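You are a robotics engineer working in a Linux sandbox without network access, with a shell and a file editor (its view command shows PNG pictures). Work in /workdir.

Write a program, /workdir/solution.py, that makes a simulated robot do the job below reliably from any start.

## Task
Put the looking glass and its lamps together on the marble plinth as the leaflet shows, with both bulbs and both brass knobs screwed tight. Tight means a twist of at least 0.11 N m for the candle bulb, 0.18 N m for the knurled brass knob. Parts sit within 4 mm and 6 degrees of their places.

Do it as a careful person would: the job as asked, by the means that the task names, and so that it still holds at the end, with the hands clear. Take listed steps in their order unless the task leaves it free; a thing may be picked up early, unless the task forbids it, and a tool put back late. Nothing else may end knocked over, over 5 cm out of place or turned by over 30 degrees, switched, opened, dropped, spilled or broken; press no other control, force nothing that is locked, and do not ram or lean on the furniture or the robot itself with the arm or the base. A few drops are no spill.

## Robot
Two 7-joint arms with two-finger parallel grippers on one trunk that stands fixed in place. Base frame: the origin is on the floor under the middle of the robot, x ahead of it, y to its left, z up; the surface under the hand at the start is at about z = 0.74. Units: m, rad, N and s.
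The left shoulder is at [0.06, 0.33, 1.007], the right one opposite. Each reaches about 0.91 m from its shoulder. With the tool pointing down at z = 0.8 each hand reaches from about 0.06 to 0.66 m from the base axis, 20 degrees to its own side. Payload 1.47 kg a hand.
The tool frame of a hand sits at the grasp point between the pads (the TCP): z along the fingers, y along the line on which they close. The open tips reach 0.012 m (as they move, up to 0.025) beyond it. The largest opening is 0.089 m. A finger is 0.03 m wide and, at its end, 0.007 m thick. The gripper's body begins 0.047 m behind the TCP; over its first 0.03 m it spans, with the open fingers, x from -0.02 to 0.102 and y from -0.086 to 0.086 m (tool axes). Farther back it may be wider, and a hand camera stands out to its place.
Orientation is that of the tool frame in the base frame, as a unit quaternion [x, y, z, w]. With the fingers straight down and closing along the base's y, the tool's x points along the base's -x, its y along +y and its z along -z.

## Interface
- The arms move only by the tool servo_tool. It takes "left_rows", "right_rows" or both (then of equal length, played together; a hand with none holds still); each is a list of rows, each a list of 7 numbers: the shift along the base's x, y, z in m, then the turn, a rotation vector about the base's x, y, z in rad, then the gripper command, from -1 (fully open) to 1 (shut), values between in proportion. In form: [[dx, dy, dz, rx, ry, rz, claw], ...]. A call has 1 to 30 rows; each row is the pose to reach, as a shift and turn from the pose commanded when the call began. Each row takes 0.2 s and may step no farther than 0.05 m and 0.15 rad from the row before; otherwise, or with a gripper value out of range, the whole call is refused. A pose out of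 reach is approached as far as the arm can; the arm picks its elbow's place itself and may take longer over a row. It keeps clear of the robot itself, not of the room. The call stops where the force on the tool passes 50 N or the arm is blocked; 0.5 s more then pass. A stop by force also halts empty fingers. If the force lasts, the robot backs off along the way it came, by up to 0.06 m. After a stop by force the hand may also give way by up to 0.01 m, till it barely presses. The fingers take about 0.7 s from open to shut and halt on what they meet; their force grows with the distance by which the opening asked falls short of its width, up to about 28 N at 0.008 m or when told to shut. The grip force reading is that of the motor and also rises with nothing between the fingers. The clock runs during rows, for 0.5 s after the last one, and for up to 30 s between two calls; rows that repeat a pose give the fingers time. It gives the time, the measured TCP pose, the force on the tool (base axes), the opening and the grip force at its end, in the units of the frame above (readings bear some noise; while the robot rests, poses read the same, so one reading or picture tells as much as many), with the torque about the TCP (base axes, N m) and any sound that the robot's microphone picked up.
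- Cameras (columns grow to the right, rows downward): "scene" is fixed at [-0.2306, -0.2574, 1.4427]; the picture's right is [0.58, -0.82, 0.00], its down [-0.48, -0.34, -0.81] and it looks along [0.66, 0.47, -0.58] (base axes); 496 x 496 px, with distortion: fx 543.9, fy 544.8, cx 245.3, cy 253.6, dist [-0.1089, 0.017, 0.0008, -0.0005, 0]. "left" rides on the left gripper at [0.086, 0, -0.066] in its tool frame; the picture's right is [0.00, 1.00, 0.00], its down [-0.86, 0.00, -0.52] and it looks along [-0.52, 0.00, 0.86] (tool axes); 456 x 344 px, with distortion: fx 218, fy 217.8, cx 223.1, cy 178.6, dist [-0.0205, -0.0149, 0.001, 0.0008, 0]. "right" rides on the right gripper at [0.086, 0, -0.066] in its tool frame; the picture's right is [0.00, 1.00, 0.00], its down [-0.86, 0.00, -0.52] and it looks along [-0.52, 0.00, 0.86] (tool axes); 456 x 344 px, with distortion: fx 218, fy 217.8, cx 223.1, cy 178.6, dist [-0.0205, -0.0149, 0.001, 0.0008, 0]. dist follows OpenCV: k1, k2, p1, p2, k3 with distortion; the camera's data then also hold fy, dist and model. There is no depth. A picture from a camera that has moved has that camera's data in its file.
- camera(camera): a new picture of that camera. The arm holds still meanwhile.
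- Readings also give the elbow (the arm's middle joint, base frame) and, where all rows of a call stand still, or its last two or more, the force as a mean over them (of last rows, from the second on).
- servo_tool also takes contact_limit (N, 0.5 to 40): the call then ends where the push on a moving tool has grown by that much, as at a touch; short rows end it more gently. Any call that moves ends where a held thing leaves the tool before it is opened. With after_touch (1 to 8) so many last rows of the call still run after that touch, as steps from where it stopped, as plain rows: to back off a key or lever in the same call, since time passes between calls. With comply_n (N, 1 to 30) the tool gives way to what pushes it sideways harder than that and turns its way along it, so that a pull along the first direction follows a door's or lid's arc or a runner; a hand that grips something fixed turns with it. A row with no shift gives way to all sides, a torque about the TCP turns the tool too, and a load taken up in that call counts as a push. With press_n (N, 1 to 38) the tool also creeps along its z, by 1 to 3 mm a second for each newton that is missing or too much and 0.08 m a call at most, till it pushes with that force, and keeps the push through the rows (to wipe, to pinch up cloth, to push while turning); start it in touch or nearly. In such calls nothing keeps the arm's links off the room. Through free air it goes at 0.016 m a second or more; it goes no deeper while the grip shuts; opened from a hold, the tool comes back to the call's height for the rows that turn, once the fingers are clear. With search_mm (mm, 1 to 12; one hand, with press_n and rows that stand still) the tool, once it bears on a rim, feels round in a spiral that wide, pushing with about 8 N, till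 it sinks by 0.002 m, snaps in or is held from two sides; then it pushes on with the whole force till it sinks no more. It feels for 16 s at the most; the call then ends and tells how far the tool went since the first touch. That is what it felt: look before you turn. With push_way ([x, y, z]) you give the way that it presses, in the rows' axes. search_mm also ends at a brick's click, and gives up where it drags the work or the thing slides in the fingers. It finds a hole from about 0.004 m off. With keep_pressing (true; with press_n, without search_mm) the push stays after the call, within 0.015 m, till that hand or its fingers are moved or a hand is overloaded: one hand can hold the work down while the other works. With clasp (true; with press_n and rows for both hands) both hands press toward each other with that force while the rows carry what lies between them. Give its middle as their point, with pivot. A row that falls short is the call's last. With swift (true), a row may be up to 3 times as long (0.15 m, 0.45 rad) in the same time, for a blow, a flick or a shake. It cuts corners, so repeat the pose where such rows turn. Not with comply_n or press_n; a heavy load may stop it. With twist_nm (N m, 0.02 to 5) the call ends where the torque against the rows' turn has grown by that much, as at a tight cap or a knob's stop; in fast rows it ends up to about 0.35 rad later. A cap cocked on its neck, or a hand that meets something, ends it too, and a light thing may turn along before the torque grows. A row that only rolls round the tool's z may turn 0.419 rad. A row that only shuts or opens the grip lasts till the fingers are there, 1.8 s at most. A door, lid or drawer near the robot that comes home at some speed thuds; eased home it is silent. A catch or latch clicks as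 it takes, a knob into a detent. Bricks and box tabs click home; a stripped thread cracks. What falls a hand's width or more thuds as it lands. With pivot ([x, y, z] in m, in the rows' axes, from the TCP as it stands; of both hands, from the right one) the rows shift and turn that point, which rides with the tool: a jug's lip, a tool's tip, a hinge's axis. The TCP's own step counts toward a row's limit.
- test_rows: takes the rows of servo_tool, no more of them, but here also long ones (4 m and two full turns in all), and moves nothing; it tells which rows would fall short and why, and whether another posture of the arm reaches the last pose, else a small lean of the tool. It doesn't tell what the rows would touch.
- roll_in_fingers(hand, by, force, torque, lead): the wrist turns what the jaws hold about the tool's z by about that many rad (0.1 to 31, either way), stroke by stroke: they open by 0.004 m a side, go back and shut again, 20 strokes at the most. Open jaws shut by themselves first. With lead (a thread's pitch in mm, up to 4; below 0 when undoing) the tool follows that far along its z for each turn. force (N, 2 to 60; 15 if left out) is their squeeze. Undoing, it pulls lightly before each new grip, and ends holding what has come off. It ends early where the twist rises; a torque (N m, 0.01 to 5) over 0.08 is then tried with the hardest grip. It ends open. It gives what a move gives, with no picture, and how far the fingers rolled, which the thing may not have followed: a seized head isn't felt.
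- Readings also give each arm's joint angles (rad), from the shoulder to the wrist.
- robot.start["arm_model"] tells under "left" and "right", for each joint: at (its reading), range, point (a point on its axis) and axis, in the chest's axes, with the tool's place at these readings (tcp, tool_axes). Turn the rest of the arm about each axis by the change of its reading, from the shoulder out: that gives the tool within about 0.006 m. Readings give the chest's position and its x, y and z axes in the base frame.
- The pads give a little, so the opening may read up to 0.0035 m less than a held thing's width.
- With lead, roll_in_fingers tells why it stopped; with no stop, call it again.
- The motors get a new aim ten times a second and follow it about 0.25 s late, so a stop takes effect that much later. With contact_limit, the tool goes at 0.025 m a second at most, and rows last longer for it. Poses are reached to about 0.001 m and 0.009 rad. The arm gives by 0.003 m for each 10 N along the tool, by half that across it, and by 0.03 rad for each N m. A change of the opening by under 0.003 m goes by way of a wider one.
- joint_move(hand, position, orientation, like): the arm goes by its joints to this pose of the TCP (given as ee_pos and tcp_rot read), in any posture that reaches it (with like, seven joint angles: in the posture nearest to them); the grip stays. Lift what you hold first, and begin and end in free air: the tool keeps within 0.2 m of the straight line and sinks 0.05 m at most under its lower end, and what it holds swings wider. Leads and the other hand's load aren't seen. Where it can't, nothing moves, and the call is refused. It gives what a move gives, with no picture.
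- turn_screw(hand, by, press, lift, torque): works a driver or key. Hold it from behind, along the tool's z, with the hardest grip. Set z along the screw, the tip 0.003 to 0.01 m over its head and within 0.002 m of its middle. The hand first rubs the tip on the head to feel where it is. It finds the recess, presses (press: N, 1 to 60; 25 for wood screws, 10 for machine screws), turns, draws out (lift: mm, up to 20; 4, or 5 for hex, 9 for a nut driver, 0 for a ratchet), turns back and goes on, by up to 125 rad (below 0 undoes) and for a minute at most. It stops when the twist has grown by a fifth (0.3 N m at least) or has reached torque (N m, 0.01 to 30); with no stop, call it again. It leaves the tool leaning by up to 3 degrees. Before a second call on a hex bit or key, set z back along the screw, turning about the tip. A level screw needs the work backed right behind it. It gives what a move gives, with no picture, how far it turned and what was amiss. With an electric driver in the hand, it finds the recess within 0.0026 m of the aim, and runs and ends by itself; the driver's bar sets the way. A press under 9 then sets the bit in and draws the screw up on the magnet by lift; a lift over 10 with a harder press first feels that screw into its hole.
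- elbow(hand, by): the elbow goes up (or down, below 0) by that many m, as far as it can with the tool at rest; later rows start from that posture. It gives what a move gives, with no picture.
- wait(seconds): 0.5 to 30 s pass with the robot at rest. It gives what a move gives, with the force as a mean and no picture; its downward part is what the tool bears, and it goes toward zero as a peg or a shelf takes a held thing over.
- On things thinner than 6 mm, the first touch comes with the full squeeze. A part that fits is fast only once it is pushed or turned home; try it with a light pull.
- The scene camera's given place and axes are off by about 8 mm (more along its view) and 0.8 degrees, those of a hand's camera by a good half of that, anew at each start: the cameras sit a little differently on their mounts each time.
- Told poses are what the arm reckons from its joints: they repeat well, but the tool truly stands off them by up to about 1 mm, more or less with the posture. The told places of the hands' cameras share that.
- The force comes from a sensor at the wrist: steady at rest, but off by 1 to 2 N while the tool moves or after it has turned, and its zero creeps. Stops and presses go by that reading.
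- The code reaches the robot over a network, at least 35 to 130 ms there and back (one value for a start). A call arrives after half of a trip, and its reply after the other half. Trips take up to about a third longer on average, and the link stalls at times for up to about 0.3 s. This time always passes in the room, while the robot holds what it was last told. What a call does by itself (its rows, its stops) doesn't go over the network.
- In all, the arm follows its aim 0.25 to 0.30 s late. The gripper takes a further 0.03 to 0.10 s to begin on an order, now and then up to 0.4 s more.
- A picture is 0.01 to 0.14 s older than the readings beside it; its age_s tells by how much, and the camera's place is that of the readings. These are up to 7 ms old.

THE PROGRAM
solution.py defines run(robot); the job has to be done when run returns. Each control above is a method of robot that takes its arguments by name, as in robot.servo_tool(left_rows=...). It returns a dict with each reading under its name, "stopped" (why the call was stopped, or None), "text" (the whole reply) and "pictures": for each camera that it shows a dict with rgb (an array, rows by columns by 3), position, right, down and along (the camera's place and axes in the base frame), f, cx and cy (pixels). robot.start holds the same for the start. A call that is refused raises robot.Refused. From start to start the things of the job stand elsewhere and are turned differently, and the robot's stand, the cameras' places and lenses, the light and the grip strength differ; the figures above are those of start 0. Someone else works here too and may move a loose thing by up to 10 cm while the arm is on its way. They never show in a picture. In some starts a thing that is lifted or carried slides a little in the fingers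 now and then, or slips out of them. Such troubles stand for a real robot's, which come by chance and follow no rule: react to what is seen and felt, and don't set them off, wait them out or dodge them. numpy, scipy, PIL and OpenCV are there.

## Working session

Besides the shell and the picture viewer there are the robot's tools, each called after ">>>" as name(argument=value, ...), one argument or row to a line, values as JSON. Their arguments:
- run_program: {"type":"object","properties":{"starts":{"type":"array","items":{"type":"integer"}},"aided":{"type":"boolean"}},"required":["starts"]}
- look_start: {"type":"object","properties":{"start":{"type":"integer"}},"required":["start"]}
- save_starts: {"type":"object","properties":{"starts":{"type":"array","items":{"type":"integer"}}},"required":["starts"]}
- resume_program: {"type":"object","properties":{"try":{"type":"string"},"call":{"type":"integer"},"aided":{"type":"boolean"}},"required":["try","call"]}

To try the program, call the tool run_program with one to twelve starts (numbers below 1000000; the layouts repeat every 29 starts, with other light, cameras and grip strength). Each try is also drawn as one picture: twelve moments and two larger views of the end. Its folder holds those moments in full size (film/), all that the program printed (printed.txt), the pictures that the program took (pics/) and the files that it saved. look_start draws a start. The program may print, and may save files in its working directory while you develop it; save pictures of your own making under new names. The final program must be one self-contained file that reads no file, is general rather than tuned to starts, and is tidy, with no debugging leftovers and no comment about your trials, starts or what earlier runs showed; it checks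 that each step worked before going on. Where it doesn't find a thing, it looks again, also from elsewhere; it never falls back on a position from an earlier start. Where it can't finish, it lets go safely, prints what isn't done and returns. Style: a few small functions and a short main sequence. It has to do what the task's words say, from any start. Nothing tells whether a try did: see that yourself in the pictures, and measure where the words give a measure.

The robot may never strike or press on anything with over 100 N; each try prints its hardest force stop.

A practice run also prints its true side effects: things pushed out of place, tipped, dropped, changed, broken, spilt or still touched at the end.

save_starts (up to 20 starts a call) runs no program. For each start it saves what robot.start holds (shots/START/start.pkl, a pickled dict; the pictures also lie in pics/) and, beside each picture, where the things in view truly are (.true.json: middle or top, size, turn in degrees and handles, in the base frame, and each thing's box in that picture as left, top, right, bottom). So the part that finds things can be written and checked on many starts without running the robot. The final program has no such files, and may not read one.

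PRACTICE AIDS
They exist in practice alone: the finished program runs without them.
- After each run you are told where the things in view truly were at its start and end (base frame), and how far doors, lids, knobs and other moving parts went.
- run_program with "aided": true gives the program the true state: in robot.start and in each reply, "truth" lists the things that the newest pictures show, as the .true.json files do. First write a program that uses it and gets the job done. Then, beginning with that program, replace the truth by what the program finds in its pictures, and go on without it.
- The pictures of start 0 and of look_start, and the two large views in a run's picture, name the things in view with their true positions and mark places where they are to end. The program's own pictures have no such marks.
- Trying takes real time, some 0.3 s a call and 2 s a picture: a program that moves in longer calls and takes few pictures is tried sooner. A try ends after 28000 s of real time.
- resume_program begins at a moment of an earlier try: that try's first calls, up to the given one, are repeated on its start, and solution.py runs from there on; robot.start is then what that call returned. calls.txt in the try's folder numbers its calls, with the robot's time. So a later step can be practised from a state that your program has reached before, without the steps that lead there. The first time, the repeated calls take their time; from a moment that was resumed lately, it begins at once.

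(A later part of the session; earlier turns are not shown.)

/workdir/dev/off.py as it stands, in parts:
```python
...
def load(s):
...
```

```bash
cd /workdir && cat src/e_bench.py
```

```text
# ---------------------------------------------------------------- the bench

# Where the hands look from, as (x, y, tilt); the first view of each sets its camera's white.
OUTLOOKS = {
    "left": [(0.42, 0.1, 15), (0.55, 0.14, 33), (0.55, 0.32, 33), (0.55, 0.5, 33), (0.44, 0.47, 15), (0.42, 0.3, 15)],
    "right": [(0.42, 0.03, 15), (0.42, -0.15, 15), (0.42, -0.33, 15), (0.6, -0.32, 25), (0.6, -0.16, 25), (0.6, 0, 25)],
}
TABLE_CORNERS = (0.15, -0.5), (0.9, 0.7)


class Bench:
    """What is known of the table: the parts still loose, those fitted, the felt, and other things as `clutter`."""

    def __init__(self, robot):
        self.arms = self.fitter, self.helper = Arm(robot, "left"), Arm(robot, "right")
        self.wanted = [BULB, BULB, SHADE, SHADE, POST, POST, PANE, RAIL, KNOB, KNOB]
        self.loose, self.fitted, self.steps, self.shunned, self.faults = [], [], [], [], []
        self.arm = self.plinth = self.felt = None
        self.clutter, self.surveys = np.empty((0, 3)), 0

    @property
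    def parts(self):
        return self.fitted + self.loose

    def use(self, arm):
        """Parks the other arm."""
        self.arms[arm is self.fitter].park()
        self.arm = arm
        return arm

    def views_of_table(self, arm):
        """Views from the outlooks, which shift a little from one survey to the next."""
        self.use(arm).grip(FULL_OPENING)
        aside, views = 0.03 * np.sin(2 * self.surveys), []
        for x, y, tilt in OUTLOOKS[arm.side]:
            with suppress(Trouble):
                arm.travel(shift(x + aside, y + aside, 1.06) @ turn(z=500 * aside) @ turn(y=-tilt) @ DOWN)
                views.append(arm.look())
        return views

    def clear_height(self, place, out):
        """How low the hand may move within a distance of a place."""
        things = [(part.cloud, 0.2) for part in self.parts] + [(self.clutter, 0.12)]
        near = np.vstack([points[norm(points[:, :2] - place, axis=1) < out + radius] for points, radius in things])
        return np.clip(near[:, 2].max(initial=0) + 0.035, 0.9, TRAVEL_HEIGHT)

    def views_around(self, arm, place, height=TRAVEL_HEIGHT, out=0.0):
        """Views of a place from four sides: from a height where the arm gets down to it, else from high up."""
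        yaws = heading(place - arm.shoulder[:2]) + np.array([-135, -45, 45, 135])
        views = []
        for yaw in yaws[::-1] if arm.joints[6] > 0 else yaws:
            x, y = place + out * turn(z=yaw)[:2, 0]
            over = shift(max(x, 0.23), np.clip(y * arm.outward, *arm.lane) * arm.outward) @ turn(z=yaw) @ DOWN
            low, high = (arm.within_reach(shift(z=z) @ over, 0.3) for z in (height, TRAVEL_HEIGHT))
            pose = low if self.clear_height(low[:2, 3], 0) <= height and arm.can_descend(low) else high
            with suppress(Trouble):
                (arm.hop if views else self.use(arm).travel)(pose)
                arm.grip(FULL_OPENING)
                views.append(arm.look())
        return views

    def close_views(self, arm, place, out):
        return self.views_around(arm, place, self.clear_height(place, out), out)

    def find_plinth(self):
        """Finds the plinth by its two brass discs, and gives the views that show it."""
        for self.surveys in range(3):
            views, mount = self.views_of_table(self.fitter), self.fitter.mount
            for place, yaw in itertools.islice(blobs(*votes(views, self.steps, *TABLE_CORNERS), SOCKETS), 2):
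                around = self.views_around(self.fitter, place)
                guess = shift(*place, MARBLE) @ turn(z=(yaw + 90) % 180 - 90)
                self.plinth = calibrate(views + around, fit(around, PLINTH, guess, SLIDE, (16, 12, 12, 10)))
                if likeness(around, PLINTH, self.plinth) > 0.55:
                    return views + around
                self.fitter.mount = mount
        raise Trouble("the plinth was not found")

    def explore(self):
        """Finds the plinth and the parts, and calibrates both cameras on the plinth."""
        for arm in self.arms:
            arm.unfold()
        left = self.find_plinth()
        aside, *ends = apply(self.plinth, np.array([[-0.03, -0.12, 0], [0, -0.1, 0], [0, 0.1, 0]]))[:, :2]
        right = self.views_of_table(self.helper) + self.views_around(self.helper, aside)
        calibrate(right, self.plinth)
        self.fitted = [Part(PLINTH, self.plinth)]
        self.steps = [(faces_of(apply(self.plinth, box(38, 163, 9000))), MARBLE - FELT)]
        self.fitter.lane = self.fitter.lane[0], self.plinth[1, 3] + 0.39
        self.fitter.corner = self.plinth[:3, 3] + [-0.53, 0.32, 0.574]
        self.survey(left + right)
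        close = [view for end in ends for view in self.close_views(self.fitter, end, 0)]
        self.plinth = calibrate(left + close, self.plinth)

    def survey(self, views=None):
        """Looks over the whole table."""
        self.surveys += 1
        views = views or self.views_of_table(self.helper) + self.views_of_table(self.fitter)
        grid, seen = votes(views, self.steps, *TABLE_CORNERS)
        if self.felt is None:
            self.felt = find_felt(grid, seen)
            self.steps.append((self.felt, FELT - TABLE))
            filled = np.cumprod(share(seen, WHITE | CREAM | PINK | TAN | BRASS | WOOD) > 0.9, axis=2)
            filled = ndimage.binary_opening(filled, np.ones((3, 3, 1)))[::2, ::2]
            self.clutter = grid[::2, ::2][filled & ~ndimage.binary_erosion(filled, border_value=1)]
        self.notice(views, grid, seen, self.loose)

    def scan(self, place):
        """Looks closely around a place."""
        arm = min(self.arms, key=lambda a: norm(place - a.shoulder[:2]) - 0.1 * (a is self.fitter))
        views = self.close_views(arm, place, 0.05)
        if len(views) > 1:
            expected = [part for part in self.loose if norm(part.place - place) < 0.12]
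            self.notice(views, *votes(views, self.steps, place - 0.22, place + 0.22), expected, place)
        return views

    def lacks(self, kind):
        return sum(part.kind is kind for part in self.loose) < self.wanted.count(kind)

    def notice(self, views, grid, seen, expected, place=None):
        """Replaces the parts expected by those that the views show, near a place if one is given."""
        self.loose, kinds = [part for part in self.loose if part not in expected], dict.fromkeys(self.wanted)
        for sought, guesses in (kinds, expected), (filter(self.lacks, kinds), []):
            found = find_parts(views, self.steps, grid, seen, sought, guesses, self.parts)
            found = self.loose + [p for p in found if place is None or norm(p.place - place) < 0.16]
            found.sort(key=lambda p: -p.score)
            self.loose = [p for kind in kinds for p in [p for p in found if p.kind is kind][:self.wanted.count(kind)]]
        known = np.vstack([part.cloud for part in self.parts if part.kind is not PANE])
        self.clutter = self.clutter[KDTree(known[:, :2]).query(self.clutter[:, :2])[0] > 0.02]

    def locate(self, kind, near):
        """A loose part of this kind, near a place if possible, with fresh views of it."""
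        nooks = self.plinth[:2, 3] + np.mgrid[-0.17:0.2:0.28, -0.55:0.5:0.2].reshape(2, -1).T
        for search in [self.survey] * 2 + [partial(self.scan, nook) for nook in nooks] + [self.survey]:
            if self.lacks(kind):
                search()
            for part in sorted((p for p in self.loose if p.kind is kind), key=lambda p: norm(p.place - near))[:1]:
                views = self.scan(part.place)
                for found in self.loose:
                    if found.kind is kind and norm(found.place - part.place) < 0.025:
                        return found, views
        raise Trouble(f"no {kind.name} was found")

    def free_spots(self, footprints, kind):
        """Places on the felt, each with a cost, where the left hand has room to take such a part from above."""
        places = np.mgrid[0.25:0.8:0.01, -0.2:0.7:0.01, FELT:1].reshape(3, -1).T
        from_plinth = norm(np.maximum(abs(apply(inv(self.plinth), places)) - [0, 0.15, 1], 0), axis=1)
        reach = norm((places - self.fitter.shoulder)[:, :2], axis=1)
        in_reach = (0.34 - kind.hold / 3 < reach) & (reach < 0.66)
        places = places[(distance(self.felt, places) < -0.042) & (from_plinth > 0.135) & in_reach]
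        room = footprints.query(places[:, :2])[0]
        while room.max(initial=0) > 0.04:
            spot = places[room.argmax()]
            yield 3 * np.exp((0.04 - room.max()) / 0.02), spot
            room[norm(places - spot, axis=1) < 0.045] = 0

    def carry(self, arm, pose):
        """Takes the part held over everything else to a pose."""
        hang = norm(arm.load.cloud, axis=1).max() if arm.load.kind is not RAIL else 0
        top = max(part.cloud[:, 2].max() for part in self.parts)
        arm.travel(pose @ inv(arm.load.pose), max(TRAVEL_HEIGHT, top + 0.03 + hang))


# ---------------------------------------------------------------- planning

SLACK = 0.006       # the least by which the fingers open wider than a part
# How far off its middle a part may be taken, if it is long or if it is narrower than the fingers.
OFF_CENTRE = {POST: (0, -0.03, 0.03, -0.06, 0.06), RAIL: (0, -0.03, 0.03, -0.06, 0.06), KNOB: (0, -0.007, 0.007)}


@dataclass
class Move:
    """A part goes from a pose to a target, which if final is its place, while the tool goes from grasp to release."""
    cost: float             # but for the crowding at the release
    pose: np.ndarray
    target: np.ndarray
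    final: bool
    grasp: np.ndarray
    release: np.ndarray


class Room:
    """The room that is left by some parts, the clutter and the arms' pedestals."""

    def __init__(self, bench, parts):
        pedestals = [arm.shoulder + lathe(*[(z, 75) for z in range(-260, 100, 25)]) for arm in bench.arms]
        self.solids, self.clutter = np.vstack(pedestals + [part.cloud for part in parts]), bench.clutter
        self.obstacles = KDTree(np.r_[self.solids, self.clutter])
        self.footprints = KDTree(self.obstacles.data[:, :2])
        self.fitter, self.shunned, self.reached = bench.fitter, bench.shunned, {}

    def reaches(self, tool, arm):
        key = arm.side, (tool.round(5) + 0).tobytes()
        if key not in self.reached:
            self.reached[key] = arm.reaches(tool, self.obstacles)
        return self.reached[key]

    def has_place(self, kind, pose):
        return self.footprints.query(apply(pose, kind.cloud[::9])[:, :2])[0].min() > 0.02

    def is_handy(self, kind, pose):
        """Whether the left hand could take a part near this pose from above, leaning toward its top if it lies."""
        slant = turn(z=heading(pose[:, 2])) @ turn(y=30) if 45 < lean(pose) < 135 else shift(z=kind.hold)
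        places = apply(pose, kind.middle)[:2] + box(12, 12, 0)[::2, :2]
        return all(self.reaches(shift(*place, FELT) @ slant @ DOWN, self.fitter) for place in places)

    def crowding(self, tool, opening):
        """A cost that grows as a hand at this pose comes near the solids, the clutter or a pose tried before."""
        def clearance(points):
            local = apply(inv(tool), points)
            near = (abs(local - [0.02, 0, -0.13]) < [0.14, 0.14, 0.21]).all(1)
            return hand(opening).distance(local[near]).min(initial=0.06)
        tried = sum(np.exp(-norm((tool - pose) * [3, 3, 3, 30]) ** 2) for pose in self.shunned)
        return 10 * np.exp(-clearance(self.solids) / 0.006) + 3 * np.exp(-clearance(self.clutter) / 0.02) + 3 * tried


def tool_at(steps, kind, pads):
    """The tool's pose for the middle of its pads, raised where the fingers would touch the floor."""
    tool = pads @ DOWN @ shift(z=-0.012)
    lowest = apply(tool, hand(kind.width).points)[:, 2].min()
    return shift(z=max(0, floor_under(steps, pads[:3, 3]) + 0.002 - lowest)) @ tool


def top_grasps(steps, kind, pose, rise):
    yaws, offsets = range(0, 360, 90 if kind is POST else kind.symmetry), OFF_CENTRE.get(kind, [0])
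    for yaw, tilt, along in itertools.product(yaws, (0, -12, 12, -25, 25), [0] if kind is POST else offsets):
        turned = (shift(*pose[:3, 3]) if kind in ROUND else pose) @ turn(z=yaw)
        tool = tool_at(steps, kind, turned @ shift(along, 0, kind.hold - 0.012 + rise) @ turn(y=tilt))
        yield abs(tilt) / 25 + 15 * abs(along) + rise, pose if kind is POST else turned, tool


def side_grasps(steps, kind, pose):
    yaws, slope = (range(0, 360, 30), 180) if lean(pose) > 160 else ([heading(pose[:, 2])], lean(pose))
    lengthwise = turn(y=slope if slope < 180 else 90)[:3, 2]
    for yaw, tilt, side, along in itertools.product(yaws, range(-30, 31, 15), (0, 180), OFF_CENTRE.get(kind, [0])):
        waist = shift(*apply(pose, np.array([0, 0, kind.waist]))) @ turn(z=yaw)
        tool = tool_at(steps, kind, waist @ shift(*lengthwise * along) @ turn(y=tilt) @ turn(z=side))
        yield 0.1 + 15 * abs(along), waist @ turn(y=slope) @ shift(z=-kind.waist), tool


def grasps(steps, part):
    """Yields ways to take a part, as (cost, its pose, the tool's pose). Only those of no cost do for fitting it."""
    kind = part.kind
    upturned = part.pose @ shift(z=2 * kind.middle[2]) @ DOWN
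    for pose in [part.pose, upturned] if kind in (SHADE, RAIL) else [part.pose]:
        if lean(pose) < (40 if kind is RAIL else 12):
            yield from top_grasps(steps, kind, pose, 0.008 if part.hemmed else 0)
        elif kind.waist:
            yield from side_grasps(steps, kind, pose)


def set_downs(kind, pose, offset, spots):
    """Yields (cost, pose) for setting a part down: upright, or nearer to it where the hand cannot lean so far."""
    body = np.vstack(hand(kind.gape).pieces[2:])
    for tilt in [] if kind is PANE else [0] if lean(pose) < 40 else [0, 72, 92, 180] if kind is KNOB else [0, 90]:
        rest = shift(z=-apply(turn(y=tilt), kind.points)[:, 2].min()) @ turn(y=tilt)
        rest = shift(*-apply(rest, kind.middle)[:2]) @ rest
        if apply(rest @ offset, body)[:, 2].min() > 0.008:
            slant = lean(rest @ offset @ DOWN)
            for way, (cost, spot) in itertools.product([turn(z=yaw) @ rest for yaw in range(0, 360, 15)], spots):
                yield cost + tilt / 18 + (slant / 60) ** 2, shift(*spot) @ way


def options(bench, room, part, goal):
    """Yields moves for a part: to the goal, if there is one, and to free spots."""
    kind, spots = part.kind, list(bench.free_spots(room.footprints, part.kind))
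    for effort, pose, grasp in grasps(bench.steps, part):
        offset, pick = inv(pose) @ grasp, effort + room.crowding(grasp, kind.width + SLACK)
        for cost, target in set_downs(kind, pose, offset, spots):
            tool = target @ offset
            yield Move(pick + 4 + cost + 8 * max(0, 0.3 - apply(tool, WRIST)[0]), pose, target, False, grasp, tool)
        for yaw in range(0, 360, kind.symmetry) if effort == 0 and goal is not None else []:
            tool = goal @ turn(z=yaw) @ offset
            yield Move(pick - 0.1 * tool[0, 0], pose, goal @ turn(z=yaw), True, grasp, tool)


def plan(bench, room, part, goal):
    """The least cramped move, to the goal or else to a free spot, with the arm that can make it."""
    kind, best, limit = part.kind, None, 40
    for way in sorted(options(bench, room, part, goal), key=lambda option: option.cost):
        for arm in bench.arms[:1] if way.final else bench.arms:
            if way.cost < limit - 0.2 and room.reaches(way.grasp, arm):
                free = way.final or room.has_place(kind, way.target)
                total = way.cost + room.crowding(way.release, kind.gape) if free else limit
                if total < limit and (way.final or room.is_handy(kind, way.target)) and room.reaches(way.release, arm):
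                    best, limit = (arm, way), total
    if best is None:
        raise HemmedIn(f"there is no way to take the {kind.name}")
    return best


def strokes(room, part):
    """Yields (cost, the tool's pose, its stroke) for drawing a part that lies against something sideways off it."""
    axis = part.pose[:3, 0 if part.kind is RAIL else 2]
    if abs(axis[2]) < 0.6 and not room.has_place(part.kind, part.pose):
        for side, lead, yaw in itertools.product((-90, 90), (-0.008, 0, 0.008), (0, 180)):
            top = shift(*apply(part.pose, part.kind.middle)) @ shift(z=part.kind.width / 2) @ turn(z=heading(axis) + side)
            tool, stroke = top @ shift(lead) @ turn(z=yaw) @ DOWN @ shift(z=-0.025), 0.04 * top[:3, 0]
            space = room.footprints.query(part.place + stroke[:2])[0]
            yield room.crowding(tool, 0) + 200 * (lead - space), tool, stroke


def pick_cost(bench, room, part):
    """How hard it is to get at a part in such a way that it can be set down."""
    ways = [(effort + room.crowding(tool, part.kind.gape), tool) for effort, pose, tool in grasps(bench.steps, part)
            if any(set_downs(part.kind, pose, inv(pose) @ tool, [(0, ())]))]
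    ways.sort(key=lambda way: way[0])
    return next((cost for cost, tool in ways if any(room.reaches(tool, arm) for arm in bench.arms)), 99)
```

```bash
cd /workdir && cat src/f_task.py
```

```text
# ---------------------------------------------------------------- handling

def approach(bench, room, arm, part, way, views):
    """Lowers the open hand round a part, looking on the way. Gives the part's pose, or None if the plan won't do."""
    kind, pose, grasp = part.kind, way.pose, way.grasp
    bench.use(arm).glide(*arm.climb(arm.aim, TRAVEL_HEIGHT))
    arm.grip(kind.gape if room.crowding(grasp, kind.gape) < 6 else kind.width + SLACK)
    arm.travel(shift(z=0.06) @ grasp)
    for last in (False, True):
        views.append(arm.look())
        part.pose = best_part(views, bench.steps, kind, part.place, heading(part.pose[:, 0]), [part.pose]).pose
        if likeness(views[-1:], kind, part.pose) < 0.2:
            raise Trouble(f"the {kind.name} is not where it was seen")
        face_groove(views, part)
        changes = [(max(norm(gap(grasp, tool) * [25, 25, 25, 1, 1, 1]), norm(gap(pose, seen))), seen, tool)
                   for _, seen, tool in grasps(bench.steps, part)]
        change, pose, grasp = min(changes, key=lambda c: c[0], default=(1, None, None))
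        if change > 0.3:
            return None
        if not last:
            arm.glide(shift(z=0.055) @ grasp)
        if arm.glide(grasp, step=0.005, touch=6) and norm(gap(arm.pose, grasp)[:3]) > 0.004:
            if part.hemmed:
                raise HemmedIn(f"the hand met something on its way to the {kind.name}")
            part.hemmed = True
            return None
    return pose


def lift_off(bench, room, arm, part):
    """Lifts the part held a little and, where there is room, takes it in from the table's edge."""
    ways = [shift(x, 0, 0.02 + x / 3) for x in np.arange(0, max(bench.plinth[0, 3] - 0.13 - part.place[0], 0.01), 0.02)]
    free = itertools.takewhile(lambda way: room.has_place(part.kind, way @ part.pose)
                               and room.crowding(way @ arm.aim, part.kind.width) < 2, ways[1:])
    arm.glide(*[way @ arm.aim for way in (ways[0], *free)])


def take(bench, part, views, goal):
    """Takes a part; gives the arm, where the part is to go, and whether that is the goal."""
    room = Room(bench, [other for other in bench.parts if other is not part])
    face_groove(views, part)
    for _ in range(3):
        arm, way = plan(bench, room, part, goal)
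        bench.shunned.append(way.grasp)
        pose = approach(bench, room, arm, part, way, views)
        if pose is not None:
            held, gape = inv(arm.pose) @ pose, arm.opening
            arm.grip(0)
            if abs(arm.opening - part.kind.width) > 0.004:
                arm.grip(gape)
                raise Trouble(f"the fingers missed the {part.kind.name}")
            arm.load, part.pose = Part(part.kind, held), pose
            bench.loose.remove(part)
            bench.shunned[-1] = way.release
            lift_off(bench, room, arm, part)
            return arm, way.target, way.final
    raise Trouble(f"it is not clear how to take the {part.kind.name}")


def draw_out(bench, part):
    """Draws a lying part a little into the open, with the shut fingers resting lightly on its top."""
    room = Room(bench, [other for other in bench.parts if other is not part])
    ways = itertools.product(sorted(strokes(room, part), key=lambda way: way[0])[:6], bench.arms)
    for (_, tool, stroke), arm in ways:
        if room.reaches(tool, arm):
            bench.use(arm).glide(*arm.climb(arm.aim, TRAVEL_HEIGHT))
            arm.grip(0)
            arm.travel(shift(z=0.02) @ tool)
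            if arm.glide(shift(z=-0.008) @ tool, step=0.001, touch=2):
                pressing = shift(z=-0.0015) @ arm.aim
                arm.glide(pressing, shift(*stroke) @ pressing, step=0.0015, touch=15)
            arm.glide(shift(z=0.02) @ arm.aim, step=0.002)
            return


def lower(arm, pose, start, end=-0.004, touch=3):
    """Lowers the part held to a height over a pose, then slowly to another, till it bears; gives its height."""
    if not arm.bring(shift(z=start) @ pose, step=0.004, touch=touch + 2):
        arm.bring(shift(z=end) @ pose, step=0.001 if start - end < 0.045 else 0.0025, touch=touch)
    return (arm.pose @ arm.load.pose)[2, 3] - pose[2, 3]


def set_down(bench, arm, pose):
    bench.carry(arm, shift(z=0.04) @ pose)
    lower(arm, pose, 0.008, -0.01, touch=2.5)
    bench.loose.append(Part(arm.load.kind, arm.pose @ arm.load.pose))
    arm.let_go()
    arm.glide(arm.aim @ shift(z=-0.04), step=0.01)


def unload(arm):
    """Lowers whatever the hand still holds till it bears, and lets it go."""
    if arm.load:
        arm.glide(shift(z=TABLE - arm.aim[2, 3]) @ arm.aim, step=0.003, touch=4)
        arm.let_go()


def put_back(bench, pose):
    """Sets the part held, if any, down where it was taken or, failing that, right below the hand."""
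    if bench.arm.load:
        with suppress(Trouble):
            set_down(bench, bench.arm, pose)
    with suppress(Trouble):
        unload(bench.arm)


# ---------------------------------------------------------------- fitting

# For each kind, the heights over its place at which it enters and under which it is in, and how many nudges to try.
ENTRY = {BULB: (0.022, 0.011, 28), SHADE: (0.020, 0.003, 16), POST: (0.030, 0.004, 2),
         PANE: (0.160, 0.030, 16), RAIL: (0.032, 0.012, 16), KNOB: (0.016, 0.0085, 16)}
NUDGES = [turn(z=a) @ shift(r) @ turn(z=-a) for r, angles in (
    (0.0016, (0, 180, 60, 240, 120, 300)), (0.0032, range(0, 360, 36)), (0.006, range(0, 360, 30))) for a in angles]
# Thread pitch in mm, the turn from start to seat in rad, and the twist that counts as tight in N m.
THREADS = {BULB: (2.8, 18.5, 0.11), KNOB: (1.0, 41, 0.18)}


def tip_in(arm, goal):
    """Brings a post's foot into its mortise by one corner first, then straightens it; gives the height reached."""
    def leaning(along, height, angle):
        return goal @ turn(z=45) @ shift(along, 0, MARBLE - goal[2, 3] + height) @ turn(y=angle) @ turn(z=-45)
    arm.bring(leaning(-0.003, (arm.aim @ arm.load.pose)[2, 3] - MARBLE, 8), step=0.008)
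    lower(arm, leaning(-0.003, 0, 8), 0.008, touch=2)
    height = (arm.aim @ arm.load.pose)[2, 3] - MARBLE
    arm.bring(leaning(0.004, height, 8), step=0.001)
    arm.bring(*[leaning(0.004, height - 0.003 * k / 8, 8 - k) for k in range(1, 9)])
    arm.bring(leaning(0, height - 0.003, 0))
    return lower(arm, goal, MARBLE - goal[2, 3] + height - 0.003, touch=6)


def insert(bench, arm, goal):
    """Lowers the part held into its place; while it bears too high, feels round the spot where it sank deepest."""
    kind = arm.load.kind
    start, seated, tries = ENTRY[kind]
    bench.carry(arm, shift(z=max(start, 0.07) + 0.025) @ goal)
    spots, lowest = [goal], np.inf
    while spots:
        spot = spots.pop(0)
        height = tip_in(arm, spot) if kind is POST else lower(arm, spot, start)
        if height < seated:
            return
        if height < lowest - 0.0015:
            spots, lowest = [spot @ nudge for nudge in NUDGES[:tries]], height
        arm.bring(shift(z=height + (0.03 if kind is POST else 0.007)) @ spot, step=0.004)
        start = height + 0.005
    raise Trouble(f"the {kind.name} does not go into its place")


def centre_grip(arm, goal):
    """Where a bulb rests in its socket but sits askew in the fingers, grips it anew from two sides."""
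    askew = gap(arm.aim @ arm.load.pose, goal)[:2]
    if norm(askew) > 0.002:
        tool = shift(*askew) @ arm.aim
        for yaw in 0, np.copysign(90, arm.joints[6]):
            arm.grip(BULB.width + 0.005)
            arm.glide(tool @ turn(z=yaw))
            arm.grip(0)


def number_after(words, text):
    found = re.search(words + r" (-?\d+\.?\d*)", text)
    return float(found[1]) if found else 0


def screw_in(arm):
    """Turns the part held until it is tight and lets it go; tells whether it got tight at the end of its thread."""
    kind, arm.load, turned = arm.load.kind, None, 0
    pitch, angle, tight = THREADS[kind]
    asked = 2 * tight
    for _ in range(6):
        stopped = arm.call("roll_in_fingers", hand=arm.side, by=28, force=15, torque=asked, lead=pitch) or ""
        arm.aim, arm.claw = arm.pose, 1 - 2 * arm.opening / FULL_OPENING
        turned += number_after("fingers rolled:", arm.reply["text"])
        torque = asked if "torque asked for" in stopped else number_after("at about", stopped)
        if torque > 1.2 * tight or turned > 2 * angle:
            break
    arm.grip(kind.gape)
    return torque > tight and turned > 0.7 * angle


def shows(views, kind, goal):
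    """Whether the views show a part in its place."""
    pose = fit(views, kind, goal, [0, 1])
    return likeness(views, kind, pose) > 0.15 and norm(gap(goal, pose)) < 0.01


def confirm(bench, arm, kind, goal):
    """Lifts the open hand off a part and looks whether that is in its place; in doubt, from all sides."""
    views = [arm.look()]
    arm.glide(shift(z=0.05) @ arm.aim, step=0.01)
    if not shows(views + [arm.look()], kind, goal) and not shows(bench.close_views(arm, goal[:2, 3], 0.05), kind, goal):
        raise Trouble(f"the {kind.name} is not in its place")


def fit_part(bench, arm, goal):
    """Puts the part held in its place for good."""
    kind = arm.load.kind
    insert(bench, arm, goal)
    if kind is BULB:
        centre_grip(arm, goal)
    tight = screw_in(arm) if kind in THREADS else arm.let_go()
    confirm(bench, arm, kind, goal)
    if kind in THREADS and not tight:
        bench.faults.append(f"a {kind.name} did not get tight")
    bench.fitted.append(Part(kind, goal))
    bench.wanted.remove(kind)


def move(bench, kind, goal, near):
    """Fits a part of this kind at the goal; with no goal, sets the one near a place down on a free spot."""
    bench.shunned = []
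    for attempt in range(14):
        part, views = bench.locate(kind, near)
        try:
            arm, target, final = take(bench, part, views, goal)
            (fit_part if final else set_down)(bench, arm, target)
            if final or goal is None:
                return
            near = target[:2, 3]
        except Trouble as trouble:
            print(f"Trying again: {trouble}.")
            put_back(bench, part.pose)
            if bench.arm.load:
                raise
            if isinstance(trouble, HemmedIn):
                with suppress(Trouble):
                    draw_out(bench, part)
            if bench.lacks(kind):
                bench.scan(bench.arm.pose[:2, 3])
            elif attempt % 3 == 2:
                bench.survey()
    raise Trouble(f"the {kind.name} could not be fitted")


def clear_the_way(bench, coming):
    """Moves off those parts that the hand could hardly get at once the coming one is fitted."""
    bare, built = Room(bench, bench.fitted[:1]), Room(bench, bench.fitted + [coming])
    for part in [p for p in bench.loose if p.kind not in (coming.kind, PANE)]:
        if pick_cost(bench, built, part) > pick_cost(bench, bare, part) + 1.5:
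            with suppress(Trouble):
                move(bench, part.kind, None, part.place)


def square_frame(bench):
    """Squeezes the rail at its place, since tightening a knob twists the frame."""
    arm, rail = bench.fitter, next(part for part in bench.fitted if part.kind is RAIL)
    grasp = rail.pose @ shift(z=RAIL.hold) @ DOWN
    arm.travel(shift(z=0.04) @ grasp)
    arm.glide(grasp, step=0.004, touch=5)
    for opening in 0, RAIL.width + SLACK, RAIL.gape:
        arm.grip(opening)
    confirm(bench, arm, RAIL, rail.pose)


# Each part in the leaflet's order, with its place along the plinth and the height of its foot over the marble.
STEPS = [(BULB, -0.134, 0.013), (BULB, 0.134, 0.013), (SHADE, -0.134, 0.003), (SHADE, 0.134, 0.003),
         (POST, -0.074, -0.022), (POST, 0.074, -0.022), (PANE, 0, 0), (RAIL, 0, 0.152),
         (KNOB, -0.074, 0.168), (KNOB, 0.074, 0.168)]


def assemble(bench):
    bench.explore()
    for kind, along, height in STEPS:
        goal = bench.plinth @ shift(0, along, height) @ turn(z=90 - 90 * np.sign(along))
        clear_the_way(bench, Part(kind, goal))
        move(bench, kind, goal, goal[:2, 3])
        if kind is KNOB:
            square_frame(bench)


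def withdraw(bench):
    """Lets go of what is still held and takes both hands clear."""
    for arm, step in itertools.product(bench.arms, (unload, Arm.park)):
        with suppress(Trouble):
            step(arm)


def run(robot):
    bench = Bench(robot)
    try:
        assemble(bench)
    except Exception as error:
        bench.faults += [str(error)] + [f"a {kind.name} is not fitted" for kind in bench.wanted]
    withdraw(bench)
    print(f"Not done: {'; '.join(bench.faults)}." if bench.faults else "The looking glass is put together.")
```

```bash
cd /workdir && ls runs/035_start6; cat dev/rw.sh dev/lg.sh; cat dev/off.py | head -70
```

```text
calls.txt
film
film.png
log.txt
pics
printed.txt
raw.txt
solution.py
states.pkl
views.pkl
awk -v a=$2 -v b=$3 '$1>=a && $1<=b' /workdir/runs/$1/raw.txt | sed -E 's/ M \[[^]]*\]//; s/_tool|_move//; s/, / /g' | cut -c1-${4:-210}
awk -F'[|]c' -v a=$2 -v b=$3 '/^\[/{split($2,x,"|"); if (x[1]>=a && x[1]<=b) print}' /workdir/runs/$1/log.txt | sed -E 's/^\[[0-9]+\|/[/; s/ +/ /g' | cut -c1-${4:-150}
import sys,glob,pickle,time,types
import numpy as np
np.set_printoptions(precision=3,suppress=True,linewidth=200)
exec(compile(''.join(open(f).read() for f in sorted(glob.glob('/workdir/src/*.py'))),'src','exec'))
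from PIL import Image
MOUNT0=shift(0.0863,0,-0.066)@turn(y=-31.13)@turn(z=90)
def load(s):
    D=pickle.load(open(f'/workdir/runs/017_start{s}/survey.pkl' if isinstance(s,int) else s,'rb'))
    A={h:types.SimpleNamespace(side=h,mount=MOUNT0.copy(),white=None,load=None) for h in('left','right')}; V=[]
    for h in A:
        S=[l for l in D['log'] if l['hand']==h and l['tag']=='survey']
        if S: l=S[4+(h=='right')]; a=A[h]; a.pose=l['T']; a.opening=l['w']; View(a,l['pic'])
    for l in D['log']:
        a=A[l['hand']]; a.pose=l['T']; a.opening=l['w']; v=View(a,l['pic']); v.rgb=l['pic']['rgb']; v.tag=l['tag']; v.truth=l['truth']; V.append(v)
    return A,V
def truths(V):
    T={}
    for v in V:
        for t in v.truth:
            if 'foot_top_z' in t: T[t['name'],round(t['centre'][0],3),round(t['centre'][1],3)]=t
    return list(T.values())
PAL=np.array([(0,110,0),(90,90,160),(200,200,200),(255,255,200),(255,100,255),(200,160,100),(255,220,0),(200,50,0),(0,255,255),(0,0,0)],np.uint8)
def sheet(ims,cols,out='/workdir/v/a.jpg'):
    h=max(i.shape[0] for i in ims)+3; w=max(i.shape[1] for i in ims)+3; M=np.zeros((-(-len(ims)//cols)*h,cols*w,3),np.uint8)
    for k,i in enumerate(ims): M[k//cols*h:k//cols*h+i.shape[0],k%cols*w:k%cols*w+i.shape[1]]=i
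    Image.fromarray(M).save(out,quality=92)
def crop(v,kind,pose,size=300,img=None,pad=1.3,dots=True):
    _,px,_,_=outline(v,kind,pose)[:4]; c=(px.min(0)+px.max(0))/2; k=size/(np.ptp(px,axis=0).max()*pad+6); M=np.array([[k,0,size/2-k*c[0]],[0,k,size/2-k*c[1]]])
    im=cv2.warpAffine(((v.rgb/255.)**.7*255).astype(np.uint8) if img is None else img,M,(size,size),flags=cv2.INTER_CUBIC)
    for p in (px@M[:,:2].T+M[:,2])[:9999*dots]: cv2.circle(im,tuple((p*16).astype(int)),12,(0,255,255),-1,cv2.LINE_AA,4)
    return im
KIND={k.name:k for k in (PLINTH,BULB,SHADE,POST,PANE,RAIL,KNOB)}
def mid(kind,pose):
    P=np.vstack(kind.pieces); return apply(pose,(P.min(0)+P.max(0))/2)
def stream(f):
    f=open(f,'rb')
    while True:
        try: yield pickle.load(f)
        except (EOFError,pickle.UnpicklingError): return
class Run:
    def __init__(s,r,st):
        s.dir=f'/workdir/runs/{r:03d}_start{st}'; s.L=list(stream(s.dir+'/views.pkl')); s.c={}
        s.A={h:types.SimpleNamespace(side=h,mount=[l for l in s.L if l['hand']==h][-1]['mount'],white=[l for l in s.L if l['hand']==h][-1]['white']) for h in {l['hand'] for l in s.L}}
    def __getitem__(s,i):
        if isinstance(i,slice): return [s[j] for j in range(*i.indices(len(s.L)))]
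        if i not in s.c:
            l=s.L[i]; a=s.A[l['hand']]; a.pose=l['T']; a.opening=l["w"]; a.load=l["load"]; pic=dict(l['pic'],rgb=cv2.imdecode(l['pic']['png'],1)); v=View(a,pic); v.rgb=pic['rgb']; v.tag=l['tag']; v.truth=l['truth']; v.n=i; v.w=l['w']
            v.load=l['load'] and Part(KIND[l['load'][0]],l['load'][1]); s.c[i]=v
        return s.c[i]
    def state(s,n):
        S=[x for x in stream(s.dir+'/states.pkl') if x['n']<=n][-1]; return S
    def bench(s,n,st=0):
        S=s.state(n); b=Bench(types.SimpleNamespace(start=pickle.load(open(f'/workdir/shots/{st}/start.pkl','rb'))))
        b.felt,b.clutter,b.plinth=S['felt'],S['clutter'],S['plinth']; b.loose=[Part(KIND[k],p,sc) for k,p,sc in S['loose']]; b.fitted=[Part(KIND[k],p) for k,p in S['fitted']]
        b.steps=[(faces_of(apply(b.plinth,box(38,163,9000))),MARBLE-FELT),(b.felt,FELT-TABLE)]; b.fitter.lane=-0.22,b.plinth[1,3]+0.39; b.fitter.corner=b.plinth[:3,3]+[-.53,.32,.574]
        for p in b.fitted[1:]: b.wanted.remove(p.kind)
        return b
def true_of(v,kind,pose):
    T=[t for t in v.truth if t['name'].endswith(kind.name) and 'centre' in t]; c=mid(kind,pose)
    return min(T,key=lambda t:norm(t['centre']-c)) if T else None
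def full(v,parts=(),k=1,labels=False):
    im=PAL[np.where(v.colours>0,np.log2(np.maximum(v.colours,1)),9).astype(int)] if labels else ((v.rgb/255.)**.7*255).astype(np.uint8)
    im=cv2.resize(im,None,fx=k,fy=k,interpolation=cv2.INTER_CUBIC)
    for p in parts:
        for q in outline(v,p.kind,p.pose)[1][::2]: cv2.circle(im,tuple((((q+.5)*k-.5)*16).astype(int)),10,(0,255,255),-1,cv2.LINE_AA,4)
    cv2.putText(im,str(getattr(v,'n','')),(3,12),0,.45,(255,255,0)); return im
```

```bash
cd /workdir && cat > dev/tub.py <<'E'
import sys,pickle,numpy as np,glob
def stream(f):
    f=open(f,'rb')
    while True:
        try: yield pickle.load(f)
        except (EOFError,pickle.UnpicklingError): return
for d in sys.argv[1:]:
    last={}
    for i,l in enumerate(stream(d+'/views.pkl')):
        for t in l['truth'] or []:
            if 'centre' in t and not any(k in t['name'] for k in ('bulb','shade','post','pane','rail','knob')):
                c=np.round(t['centre'],3); k=t['name']
                if k in last and 0.0015<abs(c-last[k][1]).max()<0.05: print(d,k,'view',last[k][0],'->',i,last[k][1],c,l['tag'],l['T'][:3,3].round(3))
                last[k]=(i,c)
E
python3 dev/tub.py runs/035_start6 | head; grep -n "" runs/035_start6/log.txt | tail -5 | cut -c1-150
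```

```text
69:[850|c439|v92]   approach  knob@[0.3925 0.2495 0.7612] lean 96.5 ERR [ 0.5 -0.5  0.2] true tilt 95 like [0.77, 0.4]
70:[870|c447|v92]   lower -> -0.6 [-0.2, -0.2, -0.2]
71:[874|c450|v92] FREED knob
72:The looking glass is put together.
73:[880|c452|v92] END real 970 cpu 170
```

```bash
cd /workdir && sh dev/rw.sh 035_start6 436 453 260; cat runs/035_start6/log.txt | cut -c1-160 | tail -45
```

```text
436 servo right 847.7 [0.3881 0.2312 0.7791] F [-2.0 -0.2 0.4] w 0.0317 0.2 q [0.846 0.661 0.225 1.902 0.475 0.117 2.286] el [0.1971 -0.1569 1.2071] 
439 servo right 850.5 [0.389 0.2313 0.7795] F [-2.9 -1.4 -0.8] w 0.0311 0.1 q [0.855 0.661 0.216 1.899 0.476 0.12 2.299] el [0.1959 -0.1559 1.207] 
440 servo right 851.6 [0.3899 0.2313 0.7802] F [1.4 -0.3 1.0] w 0.0252 19.4 q [0.855 0.66 0.215 1.899 0.476 0.117 2.299] el [0.1961 -0.1569 1.2069] 
441 servo right 852.6 [0.3891 0.2312 0.799] F [0.0 -0.1 -1.4] w 0.0252 19.7 q [0.874 0.613 0.192 1.906 0.471 0.161 2.32] el [0.1881 -0.162 1.217] 
442 servo right 855.5 [0.3891 0.2316 1.0497] F [0.6 0.1 -0.9] w 0.0252 19.7 q [0.977 0.241 0.019 1.689 0.272 0.74 2.602] el [0.1272 -0.2291 1.279] 
443 joint right 859.0 [0.4873 0.0223 1.0498] F [0.1 0.0 -1.1] w 0.0252 20.1 q [0.473 0.112 -0.014 1.806 0.693 1.164 0.323] el [0.1359 -0.2921 1.292] 
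444 joint right 862.6 [0.5206 -0.141 1.0497] F [0.7 1.0 -0.6] w 0.0252 20.3 q [0.056 0.035 -0.112 2.091 1.196 1.401 -2.1] el [0.1218 -0.332 1.2981] 
445 servo right 865.2 [0.5202 -0.1409 0.8193] F [1.7 0.7 -0.6] w 0.0252 20.1 q [-0.059 0.501 0.035 2.136 1.337 1.215 -2.602] el [0.247 -0.3391 1.239] 
446 servo right 867.5 [0.5201 -0.1403 0.7872] F [-0.4 0.4 -0.3] w 0.0252 20.0 q [-0.061 0.588 0.04 2.107 1.356 1.197 -2.658] el [0.2661 -0.341 1.2221] 
447 servo right 870.4 [0.52 -0.1404 0.7784] F [-0.2 -0.2 -0.2] w 0.0252 20.1 q [-0.063 0.613 0.042 2.098 1.36 1.192 -2.674] el [0.2711 -0.341 1.217] stopped in row 11 (right hand): the force on the tool changed by as much as was asked; the commanded pose now l
448 servo right 871.5 [0.52 -0.1404 0.7784] F [0.2 -0.2 -0.2] w 0.0311 0.1 q [-0.063 0.613 0.042 2.098 1.36 1.192 -2.674] el [0.2711 -0.341 1.217] 
449 servo right 873.0 [0.52 -0.1404 0.7784] F [-0.1 0.0 -0.1] w 0.0445 0.1 q [-0.063 0.613 0.042 2.098 1.36 1.192 -2.674] el [0.2711 -0.341 1.217] 
450 servo right 874.4 [0.5195 -0.1767 0.794] F [-0.2 0.2 0.1] w 0.0445 0.1 q [-0.115 0.572 0.005 2.105 1.288 1.253 -2.655] el [0.262 -0.3531 1.2249] 
451 servo right 877.5 [0.5203 -0.1776 1.0502] F [0.1 0.0 -0.3] w 0.0445 0.1 q [-0.138 0.047 -0.009 2.073 1.152 1.475 -2.129] el [0.1261 -0.3398 1.2971] 
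452 joint right 880.5 [0.6205 -0.48 1.0698] F [-1.0 0.2 -0.7] w 0.0445 0.0 q [-0.243 0.377 -0.024 1.253 0.01 1.506 -0.265] el [0.2121 -0.369 1.2601] 
Trying again: the hand met something on its way to the post.
[332|c185|v44]   DRAW OUT post@[0.4099 0.1445 0.758 ] lean 90.0 ERR [-0.1 -0.5  0. ] true tilt 90 yaw -168.6/-180.0
[376|c207|v48]   found 0.67 post@[0.394  0.1443 0.758 ] lean 90.0 ERR [0.  0.3 0. ] true tilt 90 yaw -178.7/-180.0
[376|c207|v48]   plan left pick [0.394 0.088] yaw 90 tilt 30 c 12.3 -> [0.32  0.45  0.748] lean 0  
[401|c215|v49]   approach REPLAN post@[0.3939 0.1443 0.758 ] lean 90.0 ERR [-0.1  0.3  0. ] true tilt 90 yaw 178.3/-180.0 like [0.68, 0.87]
[401|c215|v49]   plan left pick [0.394 0.088] yaw -90 tilt 30 c 12.1 -> [0.32  0.45  0.748] lean 0  HEMMED
[413|c220|v50] TROUBLE the post is not where it was seen
Trying again: the post is not where it was seen.
[435|c235|v54]   found 0.76 post@[0.3553 0.2347 0.758 ] lean 90.0 ERR [0.3 0.7 0. ] true tilt 90 yaw -0.6/-180.0
[464|c249|v58]   found 0.67 post@[0.355  0.2346 0.758 ] lean 90.0 ERR [0.  0.6 0. ] true tilt 90 yaw 0.7/-180.0
[464|c249|v58]   found 0.80 rail@[0.254  0.2123 0.756 ] lean 0.0 ERR [-0.   0.3  0. ] true tilt 0 yaw 77.5/77.0
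[464|c249|v58]   plan left pick [0.355 0.239] yaw -90 tilt 30 c 0.3 -> [0.32  0.45  0.748] lean 0  
[494|c260|v60]   approach  post@[0.3551 0.2356 0.758 ] lean 90.0 ERR [0.1 1.6 0. ] true tilt 90 yaw -97.2/-180.0 like [0.86, 0.64]
[498|c263|v60]     servo_tool left ['stopped in row 7 (left hand): the held thing left the tool; the commanded pose is now the measured one']
[499|c264|v60] TROUBLE the post slipped out of the fingers
Trying again: the post slipped out of the fingers.
[519|c279|v64]   found 0.70 post@[0.3475 0.2361 0.758 ] lean 90.0 ERR [-0.5  0.1  0. ] true tilt 90 yaw 1.4/-180.0
[519|c279|v64]   found 0.81 rail@[0.2541 0.2123 0.756 ] lean 0.0 ERR [0.1 0.3 0. ] true tilt 0 yaw 77.5/77.0
[549|c293|v68]   found 0.64 post@[0.3473 0.2359 0.758 ] lean 90.0 ERR [-0.7 -0.1  0. ] true tilt 90 yaw 4.6/-180.0
[549|c293|v68]   found 0.77 rail@[0.2539 0.2123 0.756 ] lean 0.0 ERR [-0.1  0.3  0. ] true tilt 0 yaw 77.3/77.0
[549|c293|v68]   plan left pick [0.347 0.24 ] yaw 90 tilt 30 c 0.3 -> [0.32  0.45  0.748] lean 0  
[580|c304|v70]   approach  post@[0.3476 0.2355 0.758 ] lean 90.0 ERR [-0.4 -0.5  0. ] true tilt 90 yaw -0.4/-180.0 like [0.92, 0.9]
[597|c311|v70]   lower -> 0.6 [-0.1, 0.0, -0.2]
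[601|c314|v70] FREED post
[621|c330|v74]   found 0.68 knob@[0.6231 0.2135 0.7558] lean 109.3 ERR [-0.9  0.5  0.8] true tilt 111
[621|c330|v74]   plan right pick [0.605 0.213] yaw 1 tilt 30 c 1.9 -> [0.382 0.263 0.762] lean 92  
[648|c342|v76]   approach  knob@[0.6229 0.213  0.7544] lean 113.0 ERR [-1.1 -0.  -0.6] true tilt 111 like [0.69, 0.75]
[666|c349|v76]   lower -> -0.6 [-0.1, -0.2, 0.4]
[694|c361|v76] WEDGED knob
[713|c376|v80]   found 0.43 knob@[0.4064 0.2469 0.7613] lean 82.9 ERR [-0.6 -0.1  0.3] true tilt 95
[713|c376|v80] == MOVE knob None real 800 cpu 146
[735|c390|v84]   found 0.45 knob@[0.4067 0.2473 0.761 ] lean 92.2 ERR [-0.3  0.3  0. ] true tilt 95
[735|c390|v84]   plan left pick [0.407 0.249] yaw -98 tilt 0 c 21.8 -> [ 0.532 -0.113  0.756] lean 72  
[760|c398|v85]   approach REPLAN knob@[0.4073 0.2471 0.761 ] lean 91.8 ERR [0.3 0.1 0. ] true tilt 95 like [0.44, 0.71]
[760|c398|v85]   plan left pick [0.407 0.249] yaw 83 tilt 0 c 20.6 -> [ 0.533 -0.116  0.756] lean 72  HEMMED
[776|c405|v86] TROUBLE the hand met something on its way to the knob
Trying again: the hand met something on its way to the knob.
[776|c405|v86]   DRAW OUT knob@[0.4073 0.2469 0.7616] lean 95.7 ERR [ 0.3 -0.1  0.6] true tilt 95
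[821|c427|v90]   found 0.54 knob@[0.3922 0.2494 0.7614] lean 94.0 ERR [ 0.2 -0.6  0.4] true tilt 95
[821|c427|v90]   plan right pick [0.388 0.232] yaw -102 tilt 30 c 10.6 -> [ 0.52  -0.12   0.748] lean 0  
[850|c439|v92]   approach  knob@[0.3925 0.2495 0.7612] lean 96.5 ERR [ 0.5 -0.5  0.2] true tilt 95 like [0.77, 0.4]
[870|c447|v92]   lower -> -0.6 [-0.2, -0.2, -0.2]
[874|c450|v92] FREED knob
The looking glass is put together.
[880|c452|v92] END real 970 cpu 170
```

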